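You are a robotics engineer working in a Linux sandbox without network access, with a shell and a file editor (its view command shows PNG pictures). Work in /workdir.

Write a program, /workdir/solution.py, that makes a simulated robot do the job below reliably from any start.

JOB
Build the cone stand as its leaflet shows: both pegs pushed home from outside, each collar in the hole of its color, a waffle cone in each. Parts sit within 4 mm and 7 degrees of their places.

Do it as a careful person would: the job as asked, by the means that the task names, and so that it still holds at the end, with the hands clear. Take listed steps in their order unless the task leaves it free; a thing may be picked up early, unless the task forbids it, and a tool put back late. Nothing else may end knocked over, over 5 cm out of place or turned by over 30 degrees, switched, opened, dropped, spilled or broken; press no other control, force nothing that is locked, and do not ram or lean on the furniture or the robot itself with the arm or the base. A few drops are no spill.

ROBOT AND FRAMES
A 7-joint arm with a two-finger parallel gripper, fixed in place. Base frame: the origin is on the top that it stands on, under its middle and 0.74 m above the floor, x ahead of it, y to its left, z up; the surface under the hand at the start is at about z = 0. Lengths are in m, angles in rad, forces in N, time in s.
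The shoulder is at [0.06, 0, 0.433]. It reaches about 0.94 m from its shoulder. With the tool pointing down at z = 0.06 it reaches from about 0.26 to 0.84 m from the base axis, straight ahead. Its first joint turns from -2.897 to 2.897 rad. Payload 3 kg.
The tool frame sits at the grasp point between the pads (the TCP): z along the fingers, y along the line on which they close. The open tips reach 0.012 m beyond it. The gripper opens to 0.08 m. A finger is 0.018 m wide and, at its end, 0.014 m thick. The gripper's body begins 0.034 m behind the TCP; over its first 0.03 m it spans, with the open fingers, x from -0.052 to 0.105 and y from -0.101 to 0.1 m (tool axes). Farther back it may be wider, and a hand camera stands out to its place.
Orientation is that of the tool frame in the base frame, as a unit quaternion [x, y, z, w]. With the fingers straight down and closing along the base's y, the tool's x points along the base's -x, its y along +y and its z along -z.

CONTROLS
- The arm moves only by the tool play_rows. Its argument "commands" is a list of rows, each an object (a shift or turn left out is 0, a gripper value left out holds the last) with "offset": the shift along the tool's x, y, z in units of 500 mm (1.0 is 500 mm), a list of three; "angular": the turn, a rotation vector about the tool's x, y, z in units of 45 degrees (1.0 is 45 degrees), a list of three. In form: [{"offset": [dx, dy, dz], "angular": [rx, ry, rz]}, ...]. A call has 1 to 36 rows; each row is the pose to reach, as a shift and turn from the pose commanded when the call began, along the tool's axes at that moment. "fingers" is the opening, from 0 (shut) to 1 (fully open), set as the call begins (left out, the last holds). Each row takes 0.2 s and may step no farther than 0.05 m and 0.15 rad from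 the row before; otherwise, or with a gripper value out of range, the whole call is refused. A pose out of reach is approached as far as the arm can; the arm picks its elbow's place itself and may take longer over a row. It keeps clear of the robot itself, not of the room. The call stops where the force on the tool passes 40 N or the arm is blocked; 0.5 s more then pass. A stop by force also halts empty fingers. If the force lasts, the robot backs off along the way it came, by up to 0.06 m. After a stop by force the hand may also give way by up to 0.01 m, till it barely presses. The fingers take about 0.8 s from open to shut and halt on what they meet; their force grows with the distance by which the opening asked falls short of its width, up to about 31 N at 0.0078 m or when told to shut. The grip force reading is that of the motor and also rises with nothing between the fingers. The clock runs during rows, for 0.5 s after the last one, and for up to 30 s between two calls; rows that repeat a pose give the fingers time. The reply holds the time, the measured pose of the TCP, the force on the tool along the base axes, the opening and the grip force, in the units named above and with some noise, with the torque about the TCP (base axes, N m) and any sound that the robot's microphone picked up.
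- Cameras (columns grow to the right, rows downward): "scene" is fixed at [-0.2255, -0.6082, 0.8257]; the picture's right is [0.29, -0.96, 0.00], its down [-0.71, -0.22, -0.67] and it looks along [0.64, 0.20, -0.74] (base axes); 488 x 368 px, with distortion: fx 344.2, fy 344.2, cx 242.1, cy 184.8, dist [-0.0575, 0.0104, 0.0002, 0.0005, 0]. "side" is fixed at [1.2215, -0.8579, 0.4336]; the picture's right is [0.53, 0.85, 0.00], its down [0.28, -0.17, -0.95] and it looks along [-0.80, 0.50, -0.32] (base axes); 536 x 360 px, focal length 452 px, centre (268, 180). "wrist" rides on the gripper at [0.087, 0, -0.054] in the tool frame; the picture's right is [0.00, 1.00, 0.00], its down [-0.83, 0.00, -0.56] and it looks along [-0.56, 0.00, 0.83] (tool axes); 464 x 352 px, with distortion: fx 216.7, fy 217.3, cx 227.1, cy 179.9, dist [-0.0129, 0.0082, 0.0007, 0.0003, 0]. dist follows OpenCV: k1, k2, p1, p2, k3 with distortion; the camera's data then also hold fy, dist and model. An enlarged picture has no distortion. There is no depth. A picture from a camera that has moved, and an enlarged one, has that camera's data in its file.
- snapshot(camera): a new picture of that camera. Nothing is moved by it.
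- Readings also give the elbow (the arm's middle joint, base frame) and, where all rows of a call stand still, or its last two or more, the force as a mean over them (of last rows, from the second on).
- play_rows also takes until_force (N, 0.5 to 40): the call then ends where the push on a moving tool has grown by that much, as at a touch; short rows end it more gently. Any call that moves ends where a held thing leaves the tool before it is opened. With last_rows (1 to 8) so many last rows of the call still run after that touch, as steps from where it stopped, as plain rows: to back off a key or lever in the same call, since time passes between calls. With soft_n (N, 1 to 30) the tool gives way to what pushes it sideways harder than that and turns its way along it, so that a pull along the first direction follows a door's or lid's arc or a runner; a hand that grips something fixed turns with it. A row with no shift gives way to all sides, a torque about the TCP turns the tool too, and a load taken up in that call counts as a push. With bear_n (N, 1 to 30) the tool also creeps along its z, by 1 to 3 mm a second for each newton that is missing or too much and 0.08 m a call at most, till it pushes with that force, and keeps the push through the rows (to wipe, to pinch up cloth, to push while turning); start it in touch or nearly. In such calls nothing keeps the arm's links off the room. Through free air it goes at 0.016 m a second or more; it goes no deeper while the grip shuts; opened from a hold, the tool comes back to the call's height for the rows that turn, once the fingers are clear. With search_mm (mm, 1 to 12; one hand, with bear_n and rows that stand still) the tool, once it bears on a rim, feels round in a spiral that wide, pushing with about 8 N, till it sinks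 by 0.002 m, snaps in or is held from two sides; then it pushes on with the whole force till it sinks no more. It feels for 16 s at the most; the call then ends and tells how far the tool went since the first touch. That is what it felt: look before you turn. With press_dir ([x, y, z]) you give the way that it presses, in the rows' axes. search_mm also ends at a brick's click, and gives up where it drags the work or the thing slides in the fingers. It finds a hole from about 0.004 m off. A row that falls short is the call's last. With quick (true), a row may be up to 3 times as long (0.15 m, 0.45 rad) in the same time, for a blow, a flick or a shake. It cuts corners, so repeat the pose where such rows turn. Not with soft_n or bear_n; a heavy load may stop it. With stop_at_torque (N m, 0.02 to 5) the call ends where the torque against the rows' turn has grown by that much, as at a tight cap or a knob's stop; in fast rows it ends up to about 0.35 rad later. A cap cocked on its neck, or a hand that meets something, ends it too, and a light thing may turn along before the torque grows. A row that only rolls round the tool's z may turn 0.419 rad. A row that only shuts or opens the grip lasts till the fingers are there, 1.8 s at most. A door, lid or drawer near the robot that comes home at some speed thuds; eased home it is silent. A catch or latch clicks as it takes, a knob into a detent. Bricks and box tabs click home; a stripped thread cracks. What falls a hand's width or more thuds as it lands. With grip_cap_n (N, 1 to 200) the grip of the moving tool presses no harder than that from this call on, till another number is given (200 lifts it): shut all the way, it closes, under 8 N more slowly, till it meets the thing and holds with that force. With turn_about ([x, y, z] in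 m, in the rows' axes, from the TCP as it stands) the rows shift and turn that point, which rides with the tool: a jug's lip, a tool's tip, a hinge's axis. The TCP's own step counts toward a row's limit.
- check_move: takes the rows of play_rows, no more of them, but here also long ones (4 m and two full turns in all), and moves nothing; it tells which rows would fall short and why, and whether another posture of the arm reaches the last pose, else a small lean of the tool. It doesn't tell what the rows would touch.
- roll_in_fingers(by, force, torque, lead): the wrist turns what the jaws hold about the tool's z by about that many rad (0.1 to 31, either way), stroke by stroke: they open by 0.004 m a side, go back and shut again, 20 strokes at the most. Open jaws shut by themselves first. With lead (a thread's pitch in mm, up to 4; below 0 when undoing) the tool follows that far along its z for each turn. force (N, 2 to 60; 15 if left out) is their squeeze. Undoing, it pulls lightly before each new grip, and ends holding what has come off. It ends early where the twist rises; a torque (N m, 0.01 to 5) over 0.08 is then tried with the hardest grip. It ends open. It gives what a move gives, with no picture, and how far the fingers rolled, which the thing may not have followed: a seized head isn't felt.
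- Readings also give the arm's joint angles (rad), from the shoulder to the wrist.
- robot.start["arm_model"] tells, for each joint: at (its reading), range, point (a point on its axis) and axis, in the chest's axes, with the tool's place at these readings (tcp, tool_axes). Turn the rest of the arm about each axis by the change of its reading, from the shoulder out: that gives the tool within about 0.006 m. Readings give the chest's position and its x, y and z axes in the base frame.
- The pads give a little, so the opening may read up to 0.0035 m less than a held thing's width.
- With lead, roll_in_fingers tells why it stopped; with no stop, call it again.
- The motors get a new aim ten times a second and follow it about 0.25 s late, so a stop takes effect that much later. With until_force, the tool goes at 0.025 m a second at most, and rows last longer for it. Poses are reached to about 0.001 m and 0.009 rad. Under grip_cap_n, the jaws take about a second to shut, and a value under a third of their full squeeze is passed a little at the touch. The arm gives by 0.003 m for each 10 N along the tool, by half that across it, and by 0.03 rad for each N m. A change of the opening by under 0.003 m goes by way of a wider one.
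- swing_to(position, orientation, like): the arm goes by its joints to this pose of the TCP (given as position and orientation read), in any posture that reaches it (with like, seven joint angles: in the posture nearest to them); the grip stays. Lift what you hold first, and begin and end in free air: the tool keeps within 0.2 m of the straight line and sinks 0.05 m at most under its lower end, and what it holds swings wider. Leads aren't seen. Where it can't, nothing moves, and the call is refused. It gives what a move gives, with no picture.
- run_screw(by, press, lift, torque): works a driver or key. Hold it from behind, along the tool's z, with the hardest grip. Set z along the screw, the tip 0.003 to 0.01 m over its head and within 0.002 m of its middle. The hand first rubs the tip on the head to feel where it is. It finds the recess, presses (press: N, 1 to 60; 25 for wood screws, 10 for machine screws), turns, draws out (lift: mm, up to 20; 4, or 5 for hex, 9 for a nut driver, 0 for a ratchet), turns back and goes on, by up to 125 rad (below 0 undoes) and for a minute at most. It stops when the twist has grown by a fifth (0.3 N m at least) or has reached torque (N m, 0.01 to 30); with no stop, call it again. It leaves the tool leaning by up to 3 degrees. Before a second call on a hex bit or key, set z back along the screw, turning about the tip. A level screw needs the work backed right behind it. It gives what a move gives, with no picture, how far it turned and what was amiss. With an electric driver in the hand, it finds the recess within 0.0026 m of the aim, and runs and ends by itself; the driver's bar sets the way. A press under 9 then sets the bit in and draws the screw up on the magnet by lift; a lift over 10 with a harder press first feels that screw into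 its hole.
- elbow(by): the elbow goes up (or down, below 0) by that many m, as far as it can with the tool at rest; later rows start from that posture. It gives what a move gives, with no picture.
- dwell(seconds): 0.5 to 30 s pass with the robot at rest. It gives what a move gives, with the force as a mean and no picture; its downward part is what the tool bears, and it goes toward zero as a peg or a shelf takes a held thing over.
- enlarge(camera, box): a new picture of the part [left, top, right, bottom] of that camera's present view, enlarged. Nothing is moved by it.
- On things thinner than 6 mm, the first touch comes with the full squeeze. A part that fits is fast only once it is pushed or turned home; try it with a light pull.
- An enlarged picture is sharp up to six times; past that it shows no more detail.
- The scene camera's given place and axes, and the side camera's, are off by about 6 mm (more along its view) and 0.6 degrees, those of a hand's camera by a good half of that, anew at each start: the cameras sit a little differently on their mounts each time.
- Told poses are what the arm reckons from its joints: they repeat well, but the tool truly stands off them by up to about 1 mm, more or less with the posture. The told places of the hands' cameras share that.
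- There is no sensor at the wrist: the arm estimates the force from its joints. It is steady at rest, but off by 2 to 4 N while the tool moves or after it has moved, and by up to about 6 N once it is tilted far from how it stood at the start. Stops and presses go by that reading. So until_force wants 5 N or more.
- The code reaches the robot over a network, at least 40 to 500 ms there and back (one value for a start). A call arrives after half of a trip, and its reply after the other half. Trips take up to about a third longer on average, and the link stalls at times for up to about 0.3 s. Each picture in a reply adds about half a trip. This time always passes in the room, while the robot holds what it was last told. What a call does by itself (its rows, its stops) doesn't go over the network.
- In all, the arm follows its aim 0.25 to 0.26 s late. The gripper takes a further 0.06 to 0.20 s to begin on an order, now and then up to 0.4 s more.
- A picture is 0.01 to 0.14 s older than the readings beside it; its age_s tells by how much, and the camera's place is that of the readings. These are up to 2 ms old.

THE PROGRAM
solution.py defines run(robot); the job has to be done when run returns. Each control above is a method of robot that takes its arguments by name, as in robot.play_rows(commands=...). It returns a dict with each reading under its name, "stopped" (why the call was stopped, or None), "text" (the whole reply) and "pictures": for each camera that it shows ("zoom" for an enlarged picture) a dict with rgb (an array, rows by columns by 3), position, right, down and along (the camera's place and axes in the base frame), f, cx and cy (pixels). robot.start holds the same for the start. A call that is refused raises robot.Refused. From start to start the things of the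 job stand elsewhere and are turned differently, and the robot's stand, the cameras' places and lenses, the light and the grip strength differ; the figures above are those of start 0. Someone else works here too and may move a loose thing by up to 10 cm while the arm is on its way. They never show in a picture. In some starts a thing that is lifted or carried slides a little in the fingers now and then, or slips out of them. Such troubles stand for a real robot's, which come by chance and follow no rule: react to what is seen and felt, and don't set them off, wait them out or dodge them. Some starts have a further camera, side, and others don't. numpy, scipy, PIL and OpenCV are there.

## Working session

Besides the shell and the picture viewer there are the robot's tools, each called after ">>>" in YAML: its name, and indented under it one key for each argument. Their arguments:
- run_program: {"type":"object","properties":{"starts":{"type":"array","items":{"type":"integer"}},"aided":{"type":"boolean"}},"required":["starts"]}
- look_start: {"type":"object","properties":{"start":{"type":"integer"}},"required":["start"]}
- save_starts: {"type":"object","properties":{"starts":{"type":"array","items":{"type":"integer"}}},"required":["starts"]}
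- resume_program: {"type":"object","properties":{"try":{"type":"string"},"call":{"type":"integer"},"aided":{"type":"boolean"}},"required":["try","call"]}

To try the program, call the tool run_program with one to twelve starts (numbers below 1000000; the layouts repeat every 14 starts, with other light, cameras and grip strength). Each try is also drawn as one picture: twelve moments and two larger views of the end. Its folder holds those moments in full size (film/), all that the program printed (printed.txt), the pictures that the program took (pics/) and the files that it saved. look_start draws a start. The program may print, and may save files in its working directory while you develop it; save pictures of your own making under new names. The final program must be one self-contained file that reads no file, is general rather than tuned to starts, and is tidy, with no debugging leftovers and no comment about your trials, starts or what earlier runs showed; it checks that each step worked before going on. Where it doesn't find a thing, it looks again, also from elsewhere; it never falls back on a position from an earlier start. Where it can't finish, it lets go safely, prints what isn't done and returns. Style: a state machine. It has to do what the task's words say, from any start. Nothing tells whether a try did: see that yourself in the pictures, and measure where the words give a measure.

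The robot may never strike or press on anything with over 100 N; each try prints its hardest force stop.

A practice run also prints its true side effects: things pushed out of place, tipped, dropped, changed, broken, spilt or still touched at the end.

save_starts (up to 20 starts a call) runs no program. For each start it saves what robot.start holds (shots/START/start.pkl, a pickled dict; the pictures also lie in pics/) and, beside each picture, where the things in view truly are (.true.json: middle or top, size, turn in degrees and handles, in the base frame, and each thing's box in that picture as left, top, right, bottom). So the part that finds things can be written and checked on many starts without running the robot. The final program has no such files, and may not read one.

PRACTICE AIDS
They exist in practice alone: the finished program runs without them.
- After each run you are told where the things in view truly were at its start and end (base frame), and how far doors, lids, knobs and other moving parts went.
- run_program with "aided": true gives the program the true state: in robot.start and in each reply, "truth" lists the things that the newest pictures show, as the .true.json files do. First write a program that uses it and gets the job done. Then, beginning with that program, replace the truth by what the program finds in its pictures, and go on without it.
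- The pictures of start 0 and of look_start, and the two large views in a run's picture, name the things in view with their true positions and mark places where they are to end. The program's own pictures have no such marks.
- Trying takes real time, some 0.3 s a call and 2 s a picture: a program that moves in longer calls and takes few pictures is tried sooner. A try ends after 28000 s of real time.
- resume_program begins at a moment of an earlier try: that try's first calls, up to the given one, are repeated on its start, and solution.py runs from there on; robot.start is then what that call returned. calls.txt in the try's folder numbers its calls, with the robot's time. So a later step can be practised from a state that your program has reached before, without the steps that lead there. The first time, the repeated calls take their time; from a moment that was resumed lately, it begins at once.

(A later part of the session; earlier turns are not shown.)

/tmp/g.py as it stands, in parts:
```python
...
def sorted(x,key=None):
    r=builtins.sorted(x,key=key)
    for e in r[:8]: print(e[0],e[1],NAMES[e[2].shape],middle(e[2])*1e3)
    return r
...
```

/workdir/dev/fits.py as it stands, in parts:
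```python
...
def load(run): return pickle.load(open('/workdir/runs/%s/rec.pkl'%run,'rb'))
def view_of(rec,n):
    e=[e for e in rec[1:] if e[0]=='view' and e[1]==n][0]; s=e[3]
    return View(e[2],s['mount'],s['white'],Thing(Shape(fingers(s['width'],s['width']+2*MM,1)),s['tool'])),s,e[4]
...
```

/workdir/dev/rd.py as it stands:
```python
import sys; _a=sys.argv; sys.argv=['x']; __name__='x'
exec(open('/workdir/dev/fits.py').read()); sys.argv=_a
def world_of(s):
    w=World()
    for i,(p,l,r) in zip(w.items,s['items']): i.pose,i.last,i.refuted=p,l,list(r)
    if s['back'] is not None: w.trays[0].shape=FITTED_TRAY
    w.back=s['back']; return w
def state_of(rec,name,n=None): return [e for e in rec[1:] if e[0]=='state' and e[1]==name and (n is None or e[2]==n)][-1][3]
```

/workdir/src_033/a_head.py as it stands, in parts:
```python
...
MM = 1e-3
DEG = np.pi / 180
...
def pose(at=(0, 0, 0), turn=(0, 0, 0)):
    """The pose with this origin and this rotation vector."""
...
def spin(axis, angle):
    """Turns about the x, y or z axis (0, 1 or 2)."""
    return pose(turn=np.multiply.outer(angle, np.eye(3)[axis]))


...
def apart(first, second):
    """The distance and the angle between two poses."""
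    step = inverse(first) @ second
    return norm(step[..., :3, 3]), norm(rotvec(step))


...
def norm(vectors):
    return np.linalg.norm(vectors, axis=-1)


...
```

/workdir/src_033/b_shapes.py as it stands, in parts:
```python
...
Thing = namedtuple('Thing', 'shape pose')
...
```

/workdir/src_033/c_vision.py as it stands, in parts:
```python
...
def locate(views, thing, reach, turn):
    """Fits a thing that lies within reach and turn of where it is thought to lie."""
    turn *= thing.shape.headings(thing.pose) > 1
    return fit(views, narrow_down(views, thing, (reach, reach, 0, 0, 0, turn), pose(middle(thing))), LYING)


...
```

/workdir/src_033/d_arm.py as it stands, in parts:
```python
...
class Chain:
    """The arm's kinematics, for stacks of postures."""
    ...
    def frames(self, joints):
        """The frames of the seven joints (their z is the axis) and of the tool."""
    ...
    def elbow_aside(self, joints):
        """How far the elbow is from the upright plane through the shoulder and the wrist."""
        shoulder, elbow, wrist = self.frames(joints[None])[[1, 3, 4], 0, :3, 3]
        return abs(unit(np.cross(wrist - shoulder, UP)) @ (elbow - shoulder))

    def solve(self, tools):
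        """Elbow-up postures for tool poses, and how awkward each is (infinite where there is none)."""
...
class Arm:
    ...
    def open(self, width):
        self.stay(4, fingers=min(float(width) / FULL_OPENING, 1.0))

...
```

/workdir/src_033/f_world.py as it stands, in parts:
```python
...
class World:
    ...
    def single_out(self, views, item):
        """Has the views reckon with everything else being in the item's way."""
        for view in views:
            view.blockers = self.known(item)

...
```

View /workdir/tmp/a.png

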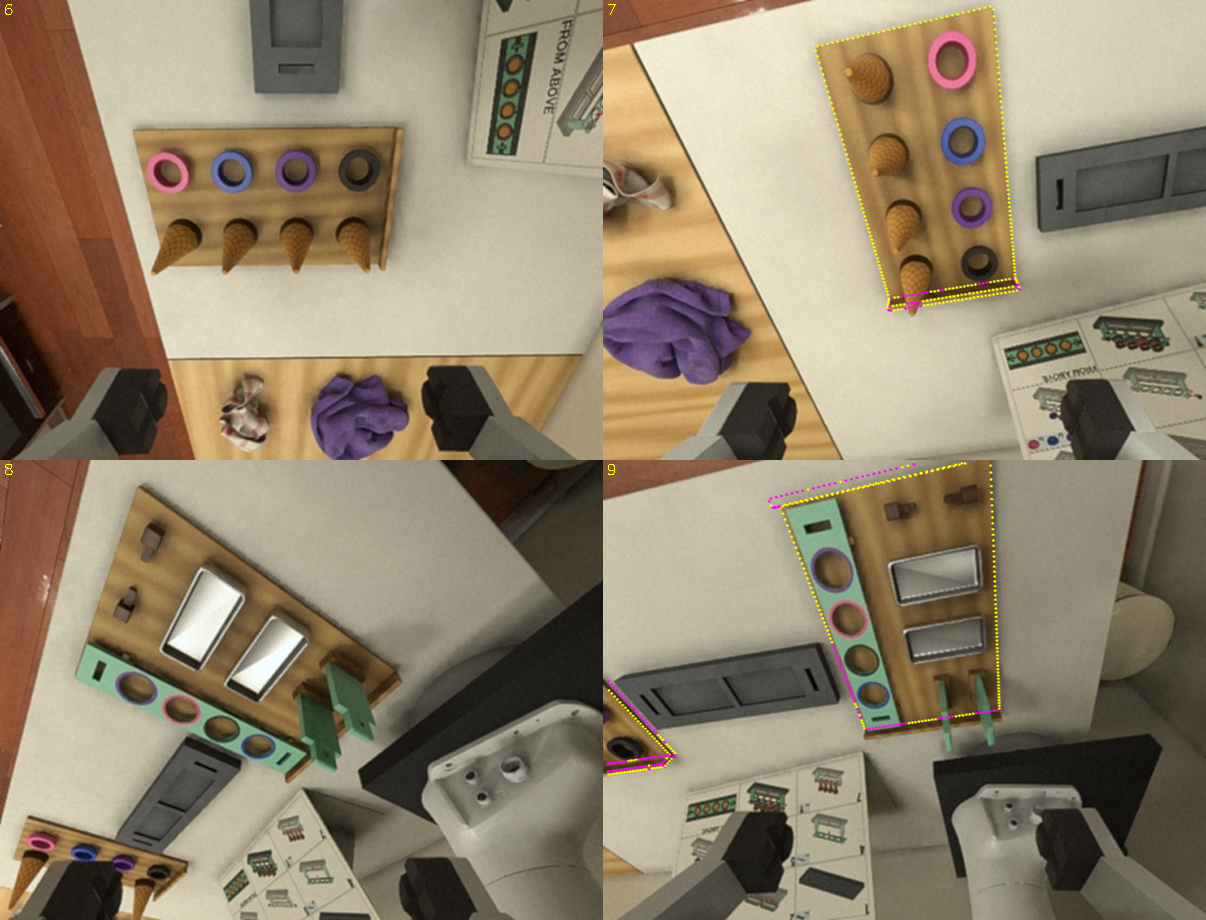

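```bash
cd /workdir && cat dev/fits.py | head -40; for d in runs/0{18,19,24,31,32,33}_*; do grep -h -B1 -A1 "searc=4" $d/dev.txt | grep -A1 "searc=4" | cut -c1-330 | sed "s|^|${d:5} |" | sed 's/the commanded pose is now the measured one//; s/q357//; s/STOP stopped in row//' | cut -c1-260; done
```

```text
# fits.py RUN pic,pic,... [cols scale] : draws the fits of those pictures
import sys; sys.path.insert(0,'/workdir/dev')
exec(open('/workdir/dev/lib.py').read())
SH={v:k for k,v in NAMES.items()}
def load(run): return pickle.load(open('/workdir/runs/%s/rec.pkl'%run,'rb'))
def view_of(rec,n):
    e=[e for e in rec[1:] if e[0]=='view' and e[1]==n][0]; s=e[3]
    return View(e[2],s['mount'],s['white'],Thing(Shape(fingers(s['width'],s['width']+2*MM,1)),s['tool'])),s,e[4]
if __name__=='__main__':
    rec=load(sys.argv[1]); ims=[]
    for n in map(int,sys.argv[2].split(',')):
        v,s,T=view_of(rec,abs(n))
        th=[Thing(SH[e[2]],e[4]) for e in rec[1:] if e[0]=='fit' and e[1]==n and e[4] is not None]
        ims.append(draw(v,th,float(sys.argv[4]) if len(sys.argv)>4 else 1,n))
    mont(ims,'/workdir/tmp/a.png',int(sys.argv[3]) if len(sys.argv)>3 else 3)
018_start1    #56 t190 2 bear_=10 searc=4 [ 297.2 -282.5   45.4] F [-0.5 -3.1 -0.1] w2.3  0.1 0.3 -0.2 -2.6  2: it sank and bears again, or is held from two sides;  the tool went since the first touch: [0.0011, 0.0005, -0.0079] | stopped in row 2: it sank and 
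018_start1 == release #56 cpu74 left dish
018_start1 --
018_start1    #80 t249 2 bear_=10 searc=4 [ 528.3 -300.4   44.2] F [-1.8 -3.4 -1.6] w2.3  0.2 -0.5 0.3 -1.7  2: it sank and bears again, or is held from two sides;  the tool went since the first touch: [-0.0012, 0.0004, -0.006] | stopped in row 2: it sank and 
018_start1 == release #80 cpu81 right dish
018_start2    #84 t272 2 bear_=10 searc=4 [ 521.4 -301.    45.5] F [-0.8 -2.2  2.2] w2.4  0.0 -0.3 0.2 -2.0  2: it sank and bears again, or is held from two sides;  the tool went since the first touch: [0.0004, 0.0033, -0.0058] | stopped in row 2: it sank and 
018_start2 == release #84 cpu76 right dish
018_start2 --
018_start2    #168 t500 2 bear_=10 searc=4 [ 264.1 -325.8  131.4] F [-5.8 -1.2  2.4] w15.4  0.2 -0.4 0.2 -0.8  2: it sank and bears again, or is held from two sides;  the tool went since the first touch: [0.0052, -0.0013, 0.0021] | stopped in row 2: it sank an
018_start2 == release #168 cpu103 left peg
018_start4    #122 t386 2 bear_=10 searc=4 [ 522.1 -275.4   38.6] F [1.9 0.3 1.9] w2.4  0.2 -0.6 0.3 -1.9  2: it sank and bears again, or is held from two sides;  the tool went since the first touch: [-0.0019, 0.0017, -0.0068] | stopped in row 2: it sank and b
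018_start4 == release #122 cpu95 right dish
018_start6    #60 t185 2 bear_=10 searc=4 [ 331.1 -291.5   39.2] F [-0.1  0.9 -0.5] w2.4  0.0 0.1 -0.1 -2.5  2: it sank and bears again, or is held from two sides;  the tool went since the first touch: [-0.001, 0.0013, -0.007] | stopped in row 2: it sank and b
018_start6 == release #60 cpu68 left dish
019_start12    #187 t793 2 bear_=10 searc=4 [ 566.8 -346.4   37.4] F [1.3 1.4 0.2] w2.6  0.2 -0.3 0.4 -1.8  2: it sank and bears again, or is held from two sides;  the tool went since the first touch: [-0.0014, 0.0039, -0.008] | stopped in row 2: it sank and b
019_start12 == release #187 cpu422 right dish
019_start22    #78 t277 2 bear_=10 searc=4 [ 561.  -310.3   40.6] F [ 0.9 -0.7  2.6] w2.2  0.0 -0.0 0.3 -2.1  2: it sank and bears again, or is held from two sides;  the tool went since the first touch: [-0.0013, 0.0029, -0.0073] | stopped in row 2: it sank an
019_start22 == release #78 cpu101 right dish
019_start22 --
019_start22    #162 t519 2 bear_=10 searc=4 [ 304.3 -301.7  131. ] F [-3.5  1.4  1.1] w15.1  0.3 -0.6 0.2 -0.4  2: it sank and bears again, or is held from two sides;  the tool went since the first touch: [0.0045, -0.0001, 0.0026] | stopped in row 2: it sank a
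019_start22 == release #162 cpu133 left peg
019_start23    #85 t270 2 bear_=10 searc=4 [ 582.4 -330.8   37.9] F [ 0.7 -0.5  2.1] w2.5  0.1 -0.2 0.4 -1.9  2: it sank and bears again, or is held from two sides;  the tool went since the first touch: [-0.002, 0.003, -0.0071] | stopped in row 2: it sank and 
019_start23 == release #85 cpu106 right dish
019_start25    #210 t707 2 bear_=10 searc=4 [ 271.1 -336.9  130.7] F [-5.6 -0.3  1.7] w15.3  0.1 -0.4 0.2 -0.7  2: it sank and bears again, or is held from two sides;  the tool went since the first touch: [0.0105, 0.0013, 0.001] | stopped in row 2: it sank and
019_start25 == release #210 cpu269 left peg
024_start27    #70 t226 2 bear_=10 searc=4 [ 452.7 -331.6   39. ] F [0.2 0.8 1.7] w2.5  -2.8 -1.1 0.4 1.8  2: it sank and bears again, or is held from two sides;  the tool went since the first touch: [0.0002, -0.0016, -0.007] | stopped in row 2: it sank and be
024_start27 == release #70 cpu88 left dish
024_start28    #199 t565 2 bear_=10 searc=4 [ 323.  -289.7  130.4] F [-5.2  0.5  2.3] w15.4  0.1 -0.4 0.2 -0.6  2: it sank and bears again, or is held from two sides;  the tool went since the first touch: [0.0195, 0.0006, 0.0008] | stopped in row 2: it sank an
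024_start28 == release #199 cpu155 left peg
024_start29    #57 t174 2 bear_=10 searc=4 [ 296.2 -282.7   38. ] F [ 0.2 -1.1 -0.3] w2.4  0.1 0.2 -0.1 -2.6  2: it sank and bears again, or is held from two sides;  the tool went since the first touch: [0.0004, -0.0001, -0.0058] | stopped in row 2: it sank an
024_start29 == release #57 cpu60 left dish
024_start30    #171 t446 2 bear_=10 searc=4 [ 260.6 -323.7  132.3] F [-4.8  0.1  3.3] w15.2  0.5 -0.9 0.3 -0.4  2: it sank and bears again, or is held from two sides;  the tool went since the first touch: [0.0188, 0.0018, 0.0016] | stopped in row 2: it sank an
024_start30 == release #171 cpu95 left peg
024_start31    #79 t240 2 bear_=10 searc=4 [ 576.  -298.5   38.4] F [-0.7 -0.3  0.3] w2.6  0.0 -0.0 0.4 -2.2  2: it sank and bears again, or is held from two sides;  the tool went since the first touch: [-0.0009, 0.0018, -0.0072] | stopped in row 2: it sank an
024_start31 == release #79 cpu72 right dish
024_start38    #198 t575 2 bear_=10 searc=4 [ 266.6 -324.1  131.5] F [-4.   1.5 -0.8] w15.4  0.3 -0.6 0.2 -0.5  2: it sank and bears again, or is held from two sides;  the tool went since the first touch: [0.0051, -0.0007, 0.0023] | stopped in row 2: it sank a
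024_start38 == release #198 cpu161 left peg
031_start32    #79 t240 2 bear_=10 searc=4 [ 522.5 -274.7   38.8] F [-2.4  3.2  2.6] w2.7  -0.0 -0.1 0.2 -2.2  2: it sank and bears again, or is held from two sides;  the tool went since the first touch: [-0.0014, 0.0018, -0.0068] | stopped in row 2: it sank a
031_start32 == release #79 cpu66 right dish
031_start34    #55 t168 2 bear_=10 searc=4 [ 331.2 -292.1   41.9] F [0.  0.4 3.2] w2.5  -0.1 -0.3 -0.1 -2.1  2: it sank and bears again, or is held from two sides;  the tool went since the first touch: [-0.0003, 0.0016, -0.0073] | stopped in row 2: it sank and
031_start34 == release #55 cpu57 left dish
031_start35    #57 t167 2 bear_=10 searc=4 [ 456.4 -334.    38.8] F [ 0.8 -2.9  2.7] w2.2  -0.2 0.6 0.2 0.4  2: it sank and bears again, or is held from two sides;  the tool went since the first touch: [-0.0002, 0.0002, -0.0072] | stopped in row 2: it sank and
031_start35 == release #57 cpu54 left dish
031_start35 --
031_start35    #115 t359 2 bear_=10 searc=4 [ 580.4 -324.4   39.5] F [1.2 0.  3.6] w2.2  0.0 -0.0 0.4 -2.2  2: it sank and bears again, or is held from two sides;  the tool went since the first touch: [-0.001, 0.0023, -0.007] | stopped in row 2: it sank and be
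031_start35 == release #115 cpu126 right dish
031_start37    #60 t181 2 bear_=10 searc=4 [ 460.9 -325.6   45. ] F [-0.4 -0.3  1.3] w2.0  -0.2 0.5 0.3 0.6  2: it sank and bears again, or is held from two sides;  the tool went since the first touch: [0.0008, -0.0012, -0.0059] | stopped in row 2: it sank and
031_start37 == release #60 cpu55 left dish
031_start37 --
031_start37    #83 t240 2 bear_=10 searc=4 [ 584.4 -331.3   38.7] F [-1.3 -1.2  2.6] w2.2  0.0 -0.1 0.4 -2.0  2: it sank and bears again, or is held from two sides;  the tool went since the first touch: [0.0006, 0.0025, -0.0077] | stopped in row 2: it sank and
031_start37 == release #83 cpu63 right dish
031_start37 --
031_start37    #169 t470 2 bear_=10 searc=4 [ 329.3 -314.8  131.7] F [-4.  -0.2  2. ] w15.3  0.3 -0.6 0.3 -0.3  2: it sank and bears again, or is held from two sides;  the tool went since the first touch: [0.0075, -0.001, 0.0031] | stopped in row 2: it sank an
031_start37 == release #169 cpu93 left peg
032_start39    #70 t232 2 bear_=10 searc=4 [ 407.4 -336.8   38.5] F [-1.5  1.2 -0.2] w2.4  -0.1 0.1 0.1 0.7  2: it sank and bears again, or is held from two sides;  the tool went since the first touch: [-0.0013, -0.0007, -0.0049] | stopped in row 2: it sank an
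032_start39 == release #70 cpu85 left dish
032_start39 --
032_start39    #93 t297 2 bear_=10 searc=4 [ 533.2 -330.6   42.6] F [-2.6  1.1  1. ] w2.4  0.2 -0.6 0.4 -1.7  2: it sank and bears again, or is held from two sides;  the tool went since the first touch: [0.0009, 0.0028, -0.0036] | stopped in row 2: it sank and
032_start39    #94 t299 7 until=15 [ 533.3 -330.7   69.6] F [-0.6  0.1 -2.9] w2.4  0.3 -0.6 0.4 -1.8  
032_start40    #57 t173 2 bear_=10 searc=4 [ 337.5 -312.5   38.8] F [-1.6  0.9 -1.1] w2.2  0.0 -0.1 -0.0 -2.2  2: it sank and bears again, or is held from two sides;  the tool went since the first touch: [0.0012, 0.0022, -0.0074] | stopped in row 2: it sank an
032_start40 == release #57 cpu62 left dish
032_start40 --
032_start40    #78 t226 2 bear_=10 searc=4 [ 566.4 -346.2   38.5] F [-1.2 -0.5  0.2] w2.2  0.2 -0.3 0.4 -1.8  2: it sank and bears again, or is held from two sides;  the tool went since the first touch: [-0.0009, 0.0029, -0.0069] | stopped in row 2: it sank an
032_start40 == release #78 cpu68 right dish
032_start40 --
032_start40    #165 t443 2 bear_=10 searc=4 [ 310.7 -313.1  131.3] F [-5.8 -0.1 -0.6] w15.2  0.4 -0.8 0.3 -0.1  2: it sank and bears again, or is held from two sides;  the tool went since the first touch: [0.0038, -0.0024, 0.002] | stopped in row 2: it sank an
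032_start40 == release #165 cpu97 left peg
032_start41    #77 t230 2 bear_=10 searc=4 [ 574.1 -341.7   38.1] F [1.  0.8 4.8] w2.4  0.2 -0.3 0.4 -1.9  2: it sank and bears again, or is held from two sides;  the tool went since the first touch: [-0.0012, 0.0026, -0.007] | stopped in row 2: it sank and be
032_start41 == release #77 cpu68 right dish
032_start42    #57 t177 2 bear_=10 searc=4 [ 351.  -289.    45.6] F [ 0.3  0.9 -0.8] w2.0  -0.1 -0.2 -0.1 -2.2  2: it sank and bears again, or is held from two sides;  the tool went since the first touch: [-0.0001, 0.0024, -0.0066] | stopped in row 2: it sank 
032_start42 == release #57 cpu64 left dish
032_start42 --
032_start42    #175 t489 2 bear_=10 searc=4 [ 329.3 -291.5  131.4] F [-7.2  0.   4.2] w15.3  0.2 -0.5 0.2 -0.4  the tool went since the first touch: [0.007, -0.0007, 0.0022]
032_start42 == release #175 cpu125 left peg
032_start43    #93 t321 2 bear_=10 searc=4 [ 528.5 -301.5   39.5] F [0.  0.4 0.2] w2.4  -0.0 0.1 0.3 -2.2  2: it sank and bears again, or is held from two sides;  the tool went since the first touch: [-0.0003, 0.0025, -0.0074] | stopped in row 2: it sank and b
032_start43 == release #93 cpu101 right dish
032_start44    #185 t512 2 bear_=10 searc=4 [ 258.2 -323.5  132.1] F [-5.8  0.6  0.9] w15.1  0.3 -0.7 0.3 -0.5  2: it sank and bears again, or is held from two sides;  the tool went since the first touch: [0.0083, 0.0, 0.0011] | stopped in row 2: it sank and b
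032_start44 == release #185 cpu125 left peg
033_start45    #82 t239 2 bear_=10 searc=4 [ 575.9 -295.3   38.5] F [ 2.  -0.5 -0.8] w2.4  0.3 -0.5 0.4 -1.8  2: it sank and bears again, or is held from two sides;  the tool went since the first touch: [-0.0017, 0.0026, -0.0077] | stopped in row 2: it sank an
033_start45 == release #82 cpu52 right dish
033_start45 --
033_start45    #175 t479 2 bear_=10 searc=4 [ 316.9 -323.7  131.1] F [-3.2  0.4  1.3] w15.3  0.2 -0.6 0.3 -0.5  2: it sank and bears again, or is held from two sides;  the tool went since the first touch: [0.0099, 0.0019, 0.0013] | stopped in row 2: it sank an
033_start45 == release #175 cpu84 left peg
033_start46    #64 t185 2 bear_=10 searc=4 [ 402.7 -299.8   37.7] F [-2.  -0.9  0.9] w2.5  -2.6 -1.0 0.4 1.3  2: the force on the tool passed its limit at 40 N (the readings are from after the stop);  the tool went since the first touch: [-0.0002, 0.0025, -0.0
033_start46 == release #64 cpu52 left dish
033_start46 --
033_start46    #103 t311 2 bear_=10 searc=4 [ 521.5 -272.9   39.3] F [ 0.1 -1.2  1.1] w2.5  -0.1 0.3 0.3 0.6  2: it sank and bears again, or is held from two sides;  the tool went since the first touch: [-0.003, 0.0026, -0.0082] | stops so far: 1, the hardest 
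033_start46 == release #103 cpu92 right dish
033_start49    #85 t246 2 bear_=10 searc=4 [ 575.  -323.    38.7] F [  3.9 -10.3   8.9] w2.2  0.0 -0.1 0.4 -2.1  the tool went since the first touch: [-0.0067, 0.0035, -0.0007]
033_start49 == release #85 cpu60 right dish
033_start50    #56 t151 2 bear_=10 searc=4 [ 329.2 -299.6   38.6] F [-0.5  1.5  0.5] w2.2  -0.0 -0.4 -0.0 -2.0  2: it sank and bears again, or is held from two sides;  the tool went since the first touch: [-0.0006, 0.0025, -0.0074] | stopped in row 2: it sank 
033_start50 == release #56 cpu42 left dish
033_start50 --
033_start50    #81 t220 2 bear_=10 searc=4 [ 558.1 -309.4   38.2] F [ 3.  -1.6  4.3] w2.2  0.2 -0.3 0.4 -1.8  the tool went since the first touch: [-0.0044, 0.0027, -0.0002]
033_start50 == release #81 cpu47 right dish
033_start52    #80 t208 2 bear_=10 searc=4 [ 415.2 -332.6   39.4] F [-0.1  0.4  0.6] w2.4  0.0 -0.3 0.1 -2.0  2: it sank and bears again, or is held from two sides;  the tool went since the first touch: [-0.0008, 0.0025, -0.0074] | stopped in row 2: it sank an
033_start52 == release #80 cpu57 left dish
```

```bash
cd /workdir && cat > tmp/j3.py <<'EOF'
exec(open('/workdir/dev/rd.py').read())
np.set_printoptions(suppress=True,precision=2,linewidth=200)
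import glob
for d in sorted(glob.glob('/workdir/runs/024*')+glob.glob('/workdir/runs/03[123]*')):
    rec=pickle.load(open(d+'/rec.pkl','rb')); ch=Chain(rec[0])
    S=[e for e in rec[1:] if e[0] in('state','view')]
    q=np.array([e[3]['joints'] for e in S]); aside=np.array([ch.elbow_aside(x) for x in q])
    txt=open(d+'/dev.txt').read()
    print(d[-11:],'q4max',np.sort(q[:,3])[-4:],'q3',np.percentile(np.abs(q[:,2]),[50,90,100]),'q5',np.percentile(np.abs(q[:,4]),[90,100]),'aside',np.percentile(aside,[50,90,100]),'flipped %.0f%%'%(100*(np.abs(q[:,2])>1.57).mean()),'swings',txt.count('swing_to'),'elbow',txt.count('elbow by'),'blocked',txt.count('was blocked'))
EOF
python3 tmp/j3.py
```

```text
024_start27 q4max [2.96 2.96 2.96 2.96] q3 [0.23 2.47 2.81] q5 [1.12 1.9 ] aside [0.02 0.07 0.15] flipped 17% swings 3 elbow 29 blocked 0
024_start28 q4max [2.94 2.94 2.95 2.95] q3 [0.25 2.47 2.83] q5 [1.18 1.82] aside [0.03 0.07 0.15] flipped 16% swings 4 elbow 33 blocked 0
024_start29 q4max [2.97 2.97 2.97 2.97] q3 [0.28 0.63 1.27] q5 [0.53 1.87] aside [0.02 0.03 0.06] flipped 0% swings 2 elbow 7 blocked 0
024_start30 q4max [2.96 2.96 2.96 2.96] q3 [0.2  0.48 1.74] q5 [0.97 2.08] aside [0.02 0.05 0.07] flipped 1% swings 7 elbow 20 blocked 0
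024_start31 q4max [2.96 2.96 2.97 2.97] q3 [0.19 0.49 0.83] q5 [0.94 1.79] aside [0.02 0.06 0.1 ] flipped 0% swings 16 elbow 24 blocked 0
024_start38 q4max [2.94 2.94 2.95 2.95] q3 [0.16 0.42 0.9 ] q5 [1.07 2.17] aside [0.01 0.04 0.08] flipped 0% swings 6 elbow 14 blocked 0
031_start32 q4max [2.94 2.94 2.95 2.95] q3 [0.15 0.49 1.7 ] q5 [0.8  1.66] aside [0.01 0.05 0.09] flipped 2% swings 9 elbow 17 blocked 0
031_start33 q4max [2.95 2.95 2.95 2.95] q3 [0.18 0.58 1.93] q5 [1.  1.8] aside [0.01 0.06 0.1 ] flipped 1% swings 11 elbow 21 blocked 0
031_start34 q4max [2.95 2.95 2.95 2.95] q3 [0.2  0.45 1.17] q5 [0.97 1.51] aside [0.01 0.04 0.09] flipped 0% swings 10 elbow 16 blocked 0
031_start35 q4max [2.96 2.96 2.96 2.96] q3 [0.21 0.52 1.3 ] q5 [1.39 2.71] aside [0.02 0.05 0.12] flipped 0% swings 9 elbow 25 blocked 0
031_start36 q4max [2.95 2.95 2.95 2.95] q3 [0.18 0.54 0.96] q5 [1.01 1.96] aside [0.01 0.04 0.1 ] flipped 0% swings 11 elbow 16 blocked 0
031_start37 q4max [2.97 2.97 2.97 2.97] q3 [0.17 0.44 1.18] q5 [0.98 1.77] aside [0.01 0.05 0.09] flipped 0% swings 12 elbow 16 blocked 0
032_start39 q4max [2.95 2.95 2.96 2.96] q3 [0.2  0.45 1.08] q5 [1.09 2.24] aside [0.02 0.04 0.1 ] flipped 0% swings 12 elbow 16 blocked 0
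032_start40 q4max [2.95 2.95 2.95 2.95] q3 [0.2  0.5  1.73] q5 [1.02 2.16] aside [0.02 0.06 0.1 ] flipped 0% swings 10 elbow 17 blocked 0
032_start41 q4max [2.97 2.97 2.99 2.99] q3 [0.19 0.44 1.59] q5 [1.01 2.01] aside [0.02 0.05 0.09] flipped 0% swings 13 elbow 19 blocked 0
032_start42 q4max [2.94 2.94 2.95 2.95] q3 [0.19 0.5  0.78] q5 [1.04 1.79] aside [0.02 0.07 0.1 ] flipped 0% swings 10 elbow 19 blocked 0
032_start43 q4max [2.97 2.97 2.97 2.97] q3 [0.15 0.5  1.12] q5 [0.92 2.22] aside [0.01 0.04 0.09] flipped 0% swings 13 elbow 11 blocked 0
032_start44 q4max [2.96 2.96 2.96 2.96] q3 [0.18 0.59 2.6 ] q5 [0.92 2.16] aside [0.01 0.05 0.15] flipped 3% swings 12 elbow 21 blocked 0
033_start45 q4max [2.96 2.96 2.96 2.96] q3 [0.21 0.46 1.24] q5 [1.28 1.89] aside [0.02 0.06 0.09] flipped 0% swings 10 elbow 18 blocked 0
033_start46 q4max [2.95 2.95 2.95 2.95] q3 [0.25 0.83 2.74] q5 [0.94 2.16] aside [0.02 0.05 0.16] flipped 7% swings 6 elbow 22 blocked 0
033_start47 q4max [2.95 2.95 2.95 2.95] q3 [0.15 0.48 1.78] q5 [1.   1.78] aside [0.01 0.04 0.09] flipped 1% swings 10 elbow 19 blocked 0
033_start48 q4max [2.94 2.94 2.95 2.95] q3 [0.15 0.51 0.91] q5 [0.32 0.77] aside [0.01 0.04 0.07] flipped 0% swings 40 elbow 81 blocked 0
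033_start49 q4max [2.98 2.98 2.98 2.98] q3 [0.21 0.43 1.31] q5 [1.13 1.52] aside [0.02 0.04 0.1 ] flipped 0% swings 8 elbow 22 blocked 0
033_start50 q4max [2.94 2.94 2.95 2.95] q3 [0.16 0.42 0.68] q5 [0.95 2.04] aside [0.01 0.04 0.08] flipped 0% swings 10 elbow 15 blocked 0
033_start51 q4max [2.92 2.92 2.93 2.93] q3 [2.39 2.52 2.73] q5 [1.2 1.8] aside [0.01 0.07 0.22] flipped 65% swings 1 elbow 11 blocked 123
033_start52 q4max [2.95 2.95 2.95 2.95] q3 [0.12 0.45 0.83] q5 [0.32 1.89] aside [0.01 0.03 0.08] flipped 0% swings 29 elbow 50 blocked 0
```

```bash
cd /workdir; cat > tmp/j4.py <<'EOF'
exec(open('/workdir/dev/rd.py').read())
np.set_printoptions(suppress=True,precision=2,linewidth=200)
import glob
rows=[]
for d in sorted(glob.glob('/workdir/runs/024*')+glob.glob('/workdir/runs/03[123]*')):
    rec=pickle.load(open(d+'/rec.pkl','rb')); ch=Chain(rec[0]); st=None
    for e in rec[1:]:
        if e[0]=='state': st=e[1]
        if e[0]=='view' and st in('search','inspect','check','calibrate','review','align'):
            s=e[3]; q=s['joints']
            if abs(q[2])<0.35: continue
            (j,),(c,)=ch.solve(s['tool'][None])
            path=q+np.linspace(0,1,13)[:,None]*(j-q); f=ch.frames(path)[7]
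            dev=f[:,:3,3]-f[0,:3,3]
            rows.append((abs(q[2]),np.abs(j-q).max(),j[1],np.isfinite(c),dev[:,2].min()*1e3,dev[:,2].max()*1e3,norm(dev[:,:2]).max()*1e3,apart(f[0],f)[1].max()/DEG))
R=np.array(rows)
for lo,hi in((.35,.5),(.5,.75),(.75,1.1),(1.1,1.6),(1.6,3)):
    m=(R[:,0]>=lo)&(R[:,0]<hi); f=m&(R[:,3]>0)
    print(lo,hi,m.sum(),'finite',f.sum(),'dq',np.percentile(R[f,1],[50,100]),'sink',np.percentile(R[f,4],[0,10,50]),'rise',np.percentile(R[f,5],[50,90,100]),'lat',np.percentile(R[f,6],[50,90,100]),'ang',np.percentile(R[f,7],[50,90,100]))
EOF
python3 tmp/j4.py
```

```text
0.35 0.5 469 finite 450 dq [0.43 0.9 ] sink [-11.13  -7.59  -3.56] rise [0.28 1.7  5.01] lat [ 2.08  6.89 10.48] ang [0.67 1.36 1.92]
0.5 0.75 267 finite 255 dq [0.61 1.1 ] sink [-21.94  -6.92  -1.99] rise [0.53 4.7  9.53] lat [ 2.03  4.47 13.57] ang [0.62 1.27 2.71]
0.75 1.1 78 finite 69 dq [0.83 1.2 ] sink [-13.76  -6.42  -0.31] rise [ 0.9   8.24 17.02] lat [2.24 4.51 7.95] ang [0.69 1.5  2.47]
1.1 1.6 23 finite 15 dq [1.28 1.67] sink [-31.94 -23.36  -7.46] rise [ 0.54  9.55 13.59] lat [ 6.09 13.59 17.29] ang [1.84 4.03 5.32]
1.6 3 61 finite 55 dq [2.5  2.84] sink [-78.99 -65.88  -0.03] rise [ 75.46 408.66 612.87] lat [ 42.16 129.5  145.74] ang [12.99 38.31 49.59]
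```

```bash
cd /workdir && cat > tmp/t1.py <<'EOF'
exec(open('/workdir/dev/rd.py').read())
np.set_printoptions(suppress=True,precision=2,linewidth=200)
import glob
for d in sorted(glob.glob('/workdir/runs/024*')+glob.glob('/workdir/runs/03[123]*'))[int(sys.argv[1])::2]:
    rec=pickle.load(open(d+'/rec.pkl','rb')); st=None; ns=[]; 
    for e in rec[1:]:
        if e[0]=='state':
            st=e[1]
            if e[3]['back'] is not None: break
            last=e[3]
        if e[0]=='view' and e[3]['cal']>0: ns.append(e[1])
    views=[view_of(rec,n)[0] for n in ns]; w=world_of(last); out=[]
    for t in w.trays:
        w.single_out(views,t)
        P=t.pose if t.pose[1,1]>0 else t.pose@spin(2,np.pi)
        ms=[locate(views,Thing(t.shape,P@spin(2,a)),12*MM,2*DEG) for a in (0,np.pi)]
        out.append('%s ev %.2f %.2f sup %.2f %.2f'%('ok ' if t.pose[1,1]>0 else 'BAD',ms[0].evidence,ms[1].evidence,ms[0].support,ms[1].support))
    print(d[-11:],len(ns),' | '.join(out),flush=True)
EOF
(python3 tmp/t1.py 0 > tmp/k0.txt & python3 tmp/t1.py 1 > tmp/k1.txt; wait); cat tmp/k0.txt tmp/k1.txt
```

```text
024_start27 4 ok  ev 2.00 1.12 sup 0.63 0.52 | ok  ev 4.41 2.88 sup 0.82 0.67
024_start29 4 ok  ev 2.05 0.99 sup 0.73 0.54 | ok  ev 3.21 1.82 sup 0.82 0.58
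024_start31 4 ok  ev 2.67 1.52 sup 0.81 0.62 | ok  ev 3.37 2.30 sup 0.81 0.70
031_start32 4 ok  ev 2.71 1.46 sup 0.82 0.61 | ok  ev 3.05 2.08 sup 0.79 0.69
031_start34 4 ok  ev 2.11 0.88 sup 0.74 0.51 | ok  ev 3.30 1.84 sup 0.83 0.57
031_start36 4 ok  ev 1.04 0.89 sup 0.52 0.50 | ok  ev 4.45 2.83 sup 0.83 0.67
032_start39 4 ok  ev 1.72 0.82 sup 0.61 0.47 | ok  ev 4.26 2.44 sup 0.79 0.60
032_start41 4 ok  ev 2.02 1.10 sup 0.63 0.51 | ok  ev 4.37 2.81 sup 0.81 0.66
032_start43 4 ok  ev 0.83 0.25 sup 0.48 0.38 | ok  ev 4.09 2.47 sup 0.79 0.63
033_start45 4 ok  ev 2.71 1.57 sup 0.82 0.64 | ok  ev 3.41 2.26 sup 0.82 0.70
033_start47 4 ok  ev 2.21 1.01 sup 0.75 0.54 | ok  ev 3.55 1.61 sup 0.86 0.49
033_start49 4 ok  ev 2.70 1.47 sup 0.81 0.61 | ok  ev 3.65 1.60 sup 0.86 0.48
033_start51 4 ok  ev 2.66 1.55 sup 0.80 0.62 | ok  ev 3.37 1.68 sup 0.84 0.51
024_start28 4 ok  ev 2.35 1.14 sup 0.79 0.55 | ok  ev 3.05 2.04 sup 0.81 0.68
024_start30 4 ok  ev 1.73 0.73 sup 0.61 0.46 | ok  ev 4.00 2.96 sup 0.76 0.70
024_start38 4 ok  ev 1.86 1.15 sup 0.63 0.53 | ok  ev 4.09 3.03 sup 0.79 0.74
031_start33 4 ok  ev 2.10 0.61 sup 0.73 0.45 | ok  ev 3.44 1.82 sup 0.85 0.56
031_start35 4 ok  ev 2.65 1.67 sup 0.81 0.65 | ok  ev 3.61 1.89 sup 0.85 0.57
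031_start37 4 ok  ev 2.00 1.27 sup 0.65 0.54 | ok  ev 4.43 2.03 sup 0.82 0.52
032_start40 4 ok  ev 2.45 0.92 sup 0.77 0.49 | ok  ev 3.33 2.16 sup 0.84 0.69
032_start42 4 ok  ev 2.32 1.06 sup 0.78 0.53 | ok  ev 3.40 2.21 sup 0.86 0.72
032_start44 4 ok  ev 1.92 0.99 sup 0.64 0.50 | ok  ev 4.33 2.93 sup 0.79 0.68
033_start46 4 ok  ev 2.42 1.11 sup 0.76 0.54 | ok  ev 2.92 2.00 sup 0.77 0.64
033_start48 4 BAD ev 1.06 0.98 sup 0.51 0.51 | ok  ev 3.61 2.11 sup 0.73 0.52
033_start50 4 ok  ev 1.15 1.02 sup 0.53 0.51 | ok  ev 4.39 3.17 sup 0.82 0.70
033_start52 10 BAD ev 5.63 4.84 sup 0.68 0.64 | ok  ev 9.92 7.31 sup 0.78 0.69
```

```bash
cd /workdir; wc -l src/*.py; cat src/f_world.py
```

```text
   114 src/a_head.py
   278 src/b_shapes.py
   365 src/c_vision.py
   180 src/d_arm.py
   276 src/e_plan.py
   246 src/f_world.py
   504 src/g_builder.py
  1963 total
# ---------------------------------------------------------------- the stand, and what is known of the table

class Slot:
    """A part's place in the stand.

    at and entry (the way from there to where it starts to go in) are in mm in the foot's frame.  The part
    rests on its supports and locks further parts in.  It is pressed so far past its place, and may be let
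    go so far short of it.
    """

    def __init__(self, name, shape, at, entry, supports=(), locks=(), turn=0, press=1.5, short=2.5):
        self.name, self.shape, self.supports, self.locks = name, shape, supports, (*supports, *locks)
        self.place, self.entry = pose(np.array(at) * MM, (0, 0, turn)), np.array(entry) * MM
        self.press, self.short = press * MM, short * MM


def leaflet():
    """The slots in the order of the leaflet."""
    ends = {-1: 'left', 1: 'right'}
    dishes = [Slot(f'{end} dish', DISH, (s * RECESS_X, 0, 16), (0, 0, 15)) for s, end in ends.items()]
    uprights = {s: Slot(f'{end} upright', UPRIGHT, (s * SLOT_X, 0, 6), (0, 0, 25)) for s, end in ends.items()}
    rack = Slot('rack', RACK, (0, 0, 106), (0, 0, 37), list(uprights.values()), dishes)
    pegs = [Slot(f'{end} peg', PEG, (s * (SLOT_X + 2), 0, 114.2), (s * 26, 0, 0), [uprights[s]], [rack],
                 turn=np.pi * (s > 0), press=0.5) for s, end in ends.items()]
    collars = [Slot(f'{COLOUR_NAMES[tint]} collar', COLLARS[tint], (x, 0, 106.5), (0, 0, 15), [rack], press=1)
               for tint, x in RINGS.items()]
    cones = [Slot(f'cone in the {collar.name}', CONE, (x, 0, 43), (0, 0, 90), [rack, collar],
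                  press=-12, short=22)
             for collar, x in zip(collars, RINGS.values())]
    return dishes + list(uprights.values()) + [rack] + pegs + collars + cones


SLOTS = leaflet()
STEADY = np.array([1.5 * MM, 1.5 * MM, 0.3 * MM, 0.002, 0.002, 0.01])
SEATED = np.array([3 * MM, 3 * MM, 0.4 * MM, 0.02, 0.02, 0.05])
NUDGES = 1.5 * MM * grid((-1, 0, 1), (-1, 0, 1), [0])
MOVED = (5 * MM, 6 * DEG)
USUAL, IN_PLACE = 1.3, 1.7  # the odds on a part lying as it is laid out, and on its being where it was put
TABLE_DEPTH = 0.42          # before the line behind the trays


class Item:
    """A thing on the table: its pose (None while unknown), where it last was, and poses that proved wrong."""

    def __init__(self, shape):
        self.shape, self.pose, self.last, self.refuted = shape, None, None, []

    def lose(self):
        self.pose, self.last = None, self.pose
        self.refuted.append(self.last)


class World:
    """The poses of the trays, the foot and the parts, kept up to date from views."""

    def __init__(self):
        self.trays, self.foot = [Item(PART_TRAY), Item(CONE_TRAY)], Item(FOOT)
        self.parts = [Item(slot.shape) for slot in SLOTS]
        self.items = self.trays + [self.foot] + self.parts
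        self.back = None  # on the line behind the trays, with y toward the leaflet

    def known(self, *left_out):
        return [item for item in self.items if item.pose is not None and item not in left_out]

    def missing(self):
        return [item for item in self.items if item.pose is None]

    def base(self):
        """The foot's frame, with its y toward the leaflet."""
        return aligned(Thing(FOOT, self.foot.last if self.foot.pose is None else self.foot.pose), self.back)

    def occupant(self, slot):
        """The part that is at, or on its way into, the slot."""
        for part in self.known():
            if part.shape is slot.shape:
                shift, turn = deviation(part, self.base() @ slot.place)
                if shift < 28 * MM and turn < 30 * DEG:
                    return part
        return None

    def goal(self, slot):
        """The slot's place, shifted along with its supports."""
        place, shifts = self.base() @ slot.place, []
        for support in slot.supports:
            part, frame = self.occupant(support), self.base() @ support.place
            if part:
                joint = np.clip(carry(inverse(frame), place[None, :3, 3]), part.shape.low, part.shape.high)
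                shifts.append(carry(aligned(part, frame), joint)[0] - carry(frame, joint)[0])
        return pose(np.mean(shifts, 0) * (1, 1, 0)) @ place if shifts else place

    def filled(self, slot):
        part = self.occupant(slot)
        return part is not None and np.less(deviation(part, self.goal(slot)), (3.2 * MM, 5.5 * DEG)).all()

    def stands_out(self, slot):
        """How far the slot's part is short of home."""
        off = middle(self.occupant(slot)) - middle(Thing(slot.shape, self.goal(slot)))
        return off @ self.base()[:3, :3] @ unit(slot.entry)

    def built_on(self, slot):
        return any(slot in later.locks and self.occupant(later) for later in SLOTS)

    def built_in(self):
        return [part for part in map(self.occupant, SLOTS) if part]

    def settle(self, item, frame):
        """Takes down a new pose; what is built on the foot goes along with it."""
        old = item.last if item.pose is None else item.pose
        if item.pose is not None or old is not None and not item.shape.round:
            frame = aligned(Thing(item.shape, frame), old)
        if item is self.foot and self.back is not None:
            for part in self.built_in():
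                part.pose = frame @ inverse(old) @ part.pose
        item.pose = frame

    def chart(self):
        """Draws the line behind the trays; the lips of both are on that side."""
        first, second = self.trays
        first.shape = FITTED_TRAY  # it was sought without its fittings, which the parts hide
        if first.pose[:3, 1] @ second.pose[:3, 1] < 0:
            second.pose = second.pose @ spin(2, np.pi)
        ends = [carry(tray.pose, tray.shape.high[None] * (0, 1, 0))[0] for tray in self.trays]
        along = unit((ends[1] - ends[0]) * (1, 1, 0))
        along *= np.sign(along @ first.pose[:3, 0])
        self.back = from_axes(np.mean(ends, 0), along, np.cross(UP, along), UP) @ pose((0, 5 * MM, 0))

    def floor(self, item, anywhere):
        """A function that gives places the heights at which the item is laid out, or else may lie anywhere."""
        table = self.foot.pose[2, 3] if self.foot.pose is not None else 0.0
        relief = Relief(self.known(item), self.back) if item in self.parts else None

        def heights(places):
            places = np.c_[places, np.full(len(places), table)]
            if relief is None:
                return places
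            for tray in self.trays:
                if tray.pose is not None:
                    inside = (np.abs(carry(inverse(tray.pose), places)[:, :2]) < tray.shape.high[:2]).all(1)
                    places[inside, 2] = table + TRAY_TOP + item.shape.lift
            ahead = -carry(inverse(self.back), places)[:, 1]
            tops = np.c_[places[:, :2], relief.under(places, 0.4 * np.median(item.shape.high - item.shape.low))]
            tops = tops[anywhere & (ahead > 0) & (np.abs(tops - places)[:, 2] > 3 * MM)]
            return np.vstack([places[(ahead > -0.08) & (ahead < TABLE_DEPTH)], tops])

        return heights

    def single_out(self, views, item):
        """Has the views reckon with everything else being in the item's way."""
        for view in views:
            view.blockers = self.known(item)

    def confirm(self, views, item, leeway, least=0.3):
        """Fits the item again near its pose.  True if it is there, False if not, None if it is out of sight.

        A part of the stand is first tried in its very place, and in two views also askew.
        """
        self.single_out(views, item)
        slot = next((slot for slot in SLOTS if leeway is SEATED and self.occupant(slot) is item), None)
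        start = item
        if slot and self.filled(slot):
            start = Thing(item.shape, aligned(Thing(item.shape, self.goal(slot)), item.pose))
        match = fit(views, start, leeway)
        if match.seen < 0.12:
            return None
        rivals = []
        if match.support < 0.8:
            rivals.append(fit(views, Thing(item.shape, locate(views, start, 12 * MM, 12 * DEG).pose), leeway))
        if slot and len(views) > 1 and match.support < 0.9:
            way = self.base()[:3, :3] @ unit(slot.entry)
            rivals += [fit(views, Thing(item.shape, pose(out * MM * way) @ near.pose), FREE, reaches=WIDE)
                       for near in [start] + rivals for out in (0, 5, 11)]
        for rival in rivals:
            match = rival if overturns(item.shape, rival, match) else match
        if leeway is LYING and match.support < 0.75:
            thing = Thing(item.shape, match.pose)
            rival = max(nudged(views, thing, leeway, pose(middle(thing)), NUDGES), key=merit)
            match = rival if outdoes(rival, match) else match
        if merit(match) < least:
            return False
        self.settle(item, match.pose)
        return True

    def displaced(self, view, item):
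        """Whether the view shows the item better at another place nearby."""
        self.single_out([view], item)
        match, centre = judge([view], item), middle(item) * (1, 1, 0)

        def floor(places):
            return np.pad(places[norm(places - centre[:2]) < 0.115], ((0, 0), (0, 1)))

        rivals = discover([view], item.shape, pose(-centre) @ item.pose, floor, 4) if match.support < 0.85 else ()
        return any(overturns(item.shape, rival, match) and view.borrowed(Thing(item.shape, rival.pose)) < 0.5
                   for rival in rivals)

    def sightings(self, views, item, count, anywhere):
        """Matches for the item in the views, each with the odds on such a pose."""
        shape, floor = item.shape, self.floor(item, anywhere)
        self.single_out(views, item)
        usual = USUAL if item.last is None else 1.1
        found = [(match, usual if k == shape.usual else 1) for k, rest in enumerate(shape.rests)
                 if anywhere or k == shape.usual for match in discover(views, shape, rest, floor, count + 3)]
        if item.last is not None:
            found += [(fit(views, Thing(shape, self.goal(slot)), SEATED), IN_PLACE) for slot in SLOTS
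                      if slot.shape is shape and deviation(Thing(shape, item.last), self.goal(slot))[0] < 30 * MM]
        for match, odds in found:
            if anywhere and item in self.parts and 0.15 < match.support < 0.8:
                leaning = fit(views, Thing(shape, match.pose), FREE, reaches=WIDE)
                match, odds = (leaning, 1) if overturns(shape, leaning, match) else (match, odds)
            yield match, odds

    def collides(self, thing):
        """Whether a good part of the thing would be inside the table or inside what is known."""
        points = carry(raised(thing.pose, 2 * MM), thing.shape.points)
        inside = points[:, 2] < -4 * MM
        for item in self.known():
            inside |= item.shape.tint_at(carry(inverse(item.pose), points)) != AIR
        return inside.mean() > 0.15

    def find(self, views, items, thorough, bar, hint=None):
        """Seeks missing items in views of one patch, and takes down those whose merit passes the bar.

        If thorough, they may lie in any way, and in refuted poses.  Near a hint they may also lie askew.
        Gives the sightings that are worth a closer look, the best first.
        """
        found, hints, items = [], [], [item for item in items if item.pose is None]
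        for shape, count in Counter(item.shape for item in items).items():
            item = next(item for item in items if item.shape is shape)
            matches = list(self.sightings(views, item, count, item.last is not None or thorough))
            matches += [(askew(views, hint), 0.95)] if hint else []
            found += [(odds ** 2 * match.evidence * np.sqrt(match.colour), odds, Thing(shape, match.pose))
                      for match, odds in matches if merit(match) > 0.2]
        for _, odds, thing in sorted(found, key=lambda entry: -entry[0]):
            item = next((item for item in items if item.shape is thing.shape and item.pose is None), None)
            if not item or any(norm(middle(thing) - middle(other)) < 30 * MM for other in hints
                               if other.shape is thing.shape):
                continue
            refuted = any(np.less(deviation(thing, wrong), MOVED).all() for wrong in item.refuted[:-1])
            self.single_out(views, item)
            if refuted and not thorough or self.collides(thing) or np.mean([v.borrowed(thing) for v in views]) > 0.5:
                continue
            merits = [odds * merit(judge([view], thing)) for view in views]
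            if min(merits) > 0.75 * bar and np.mean(merits) > bar:
                self.settle(item, thing.pose)
            elif max(merits) > 0.6 * bar:
                hints.append(thing)
        return hints
```

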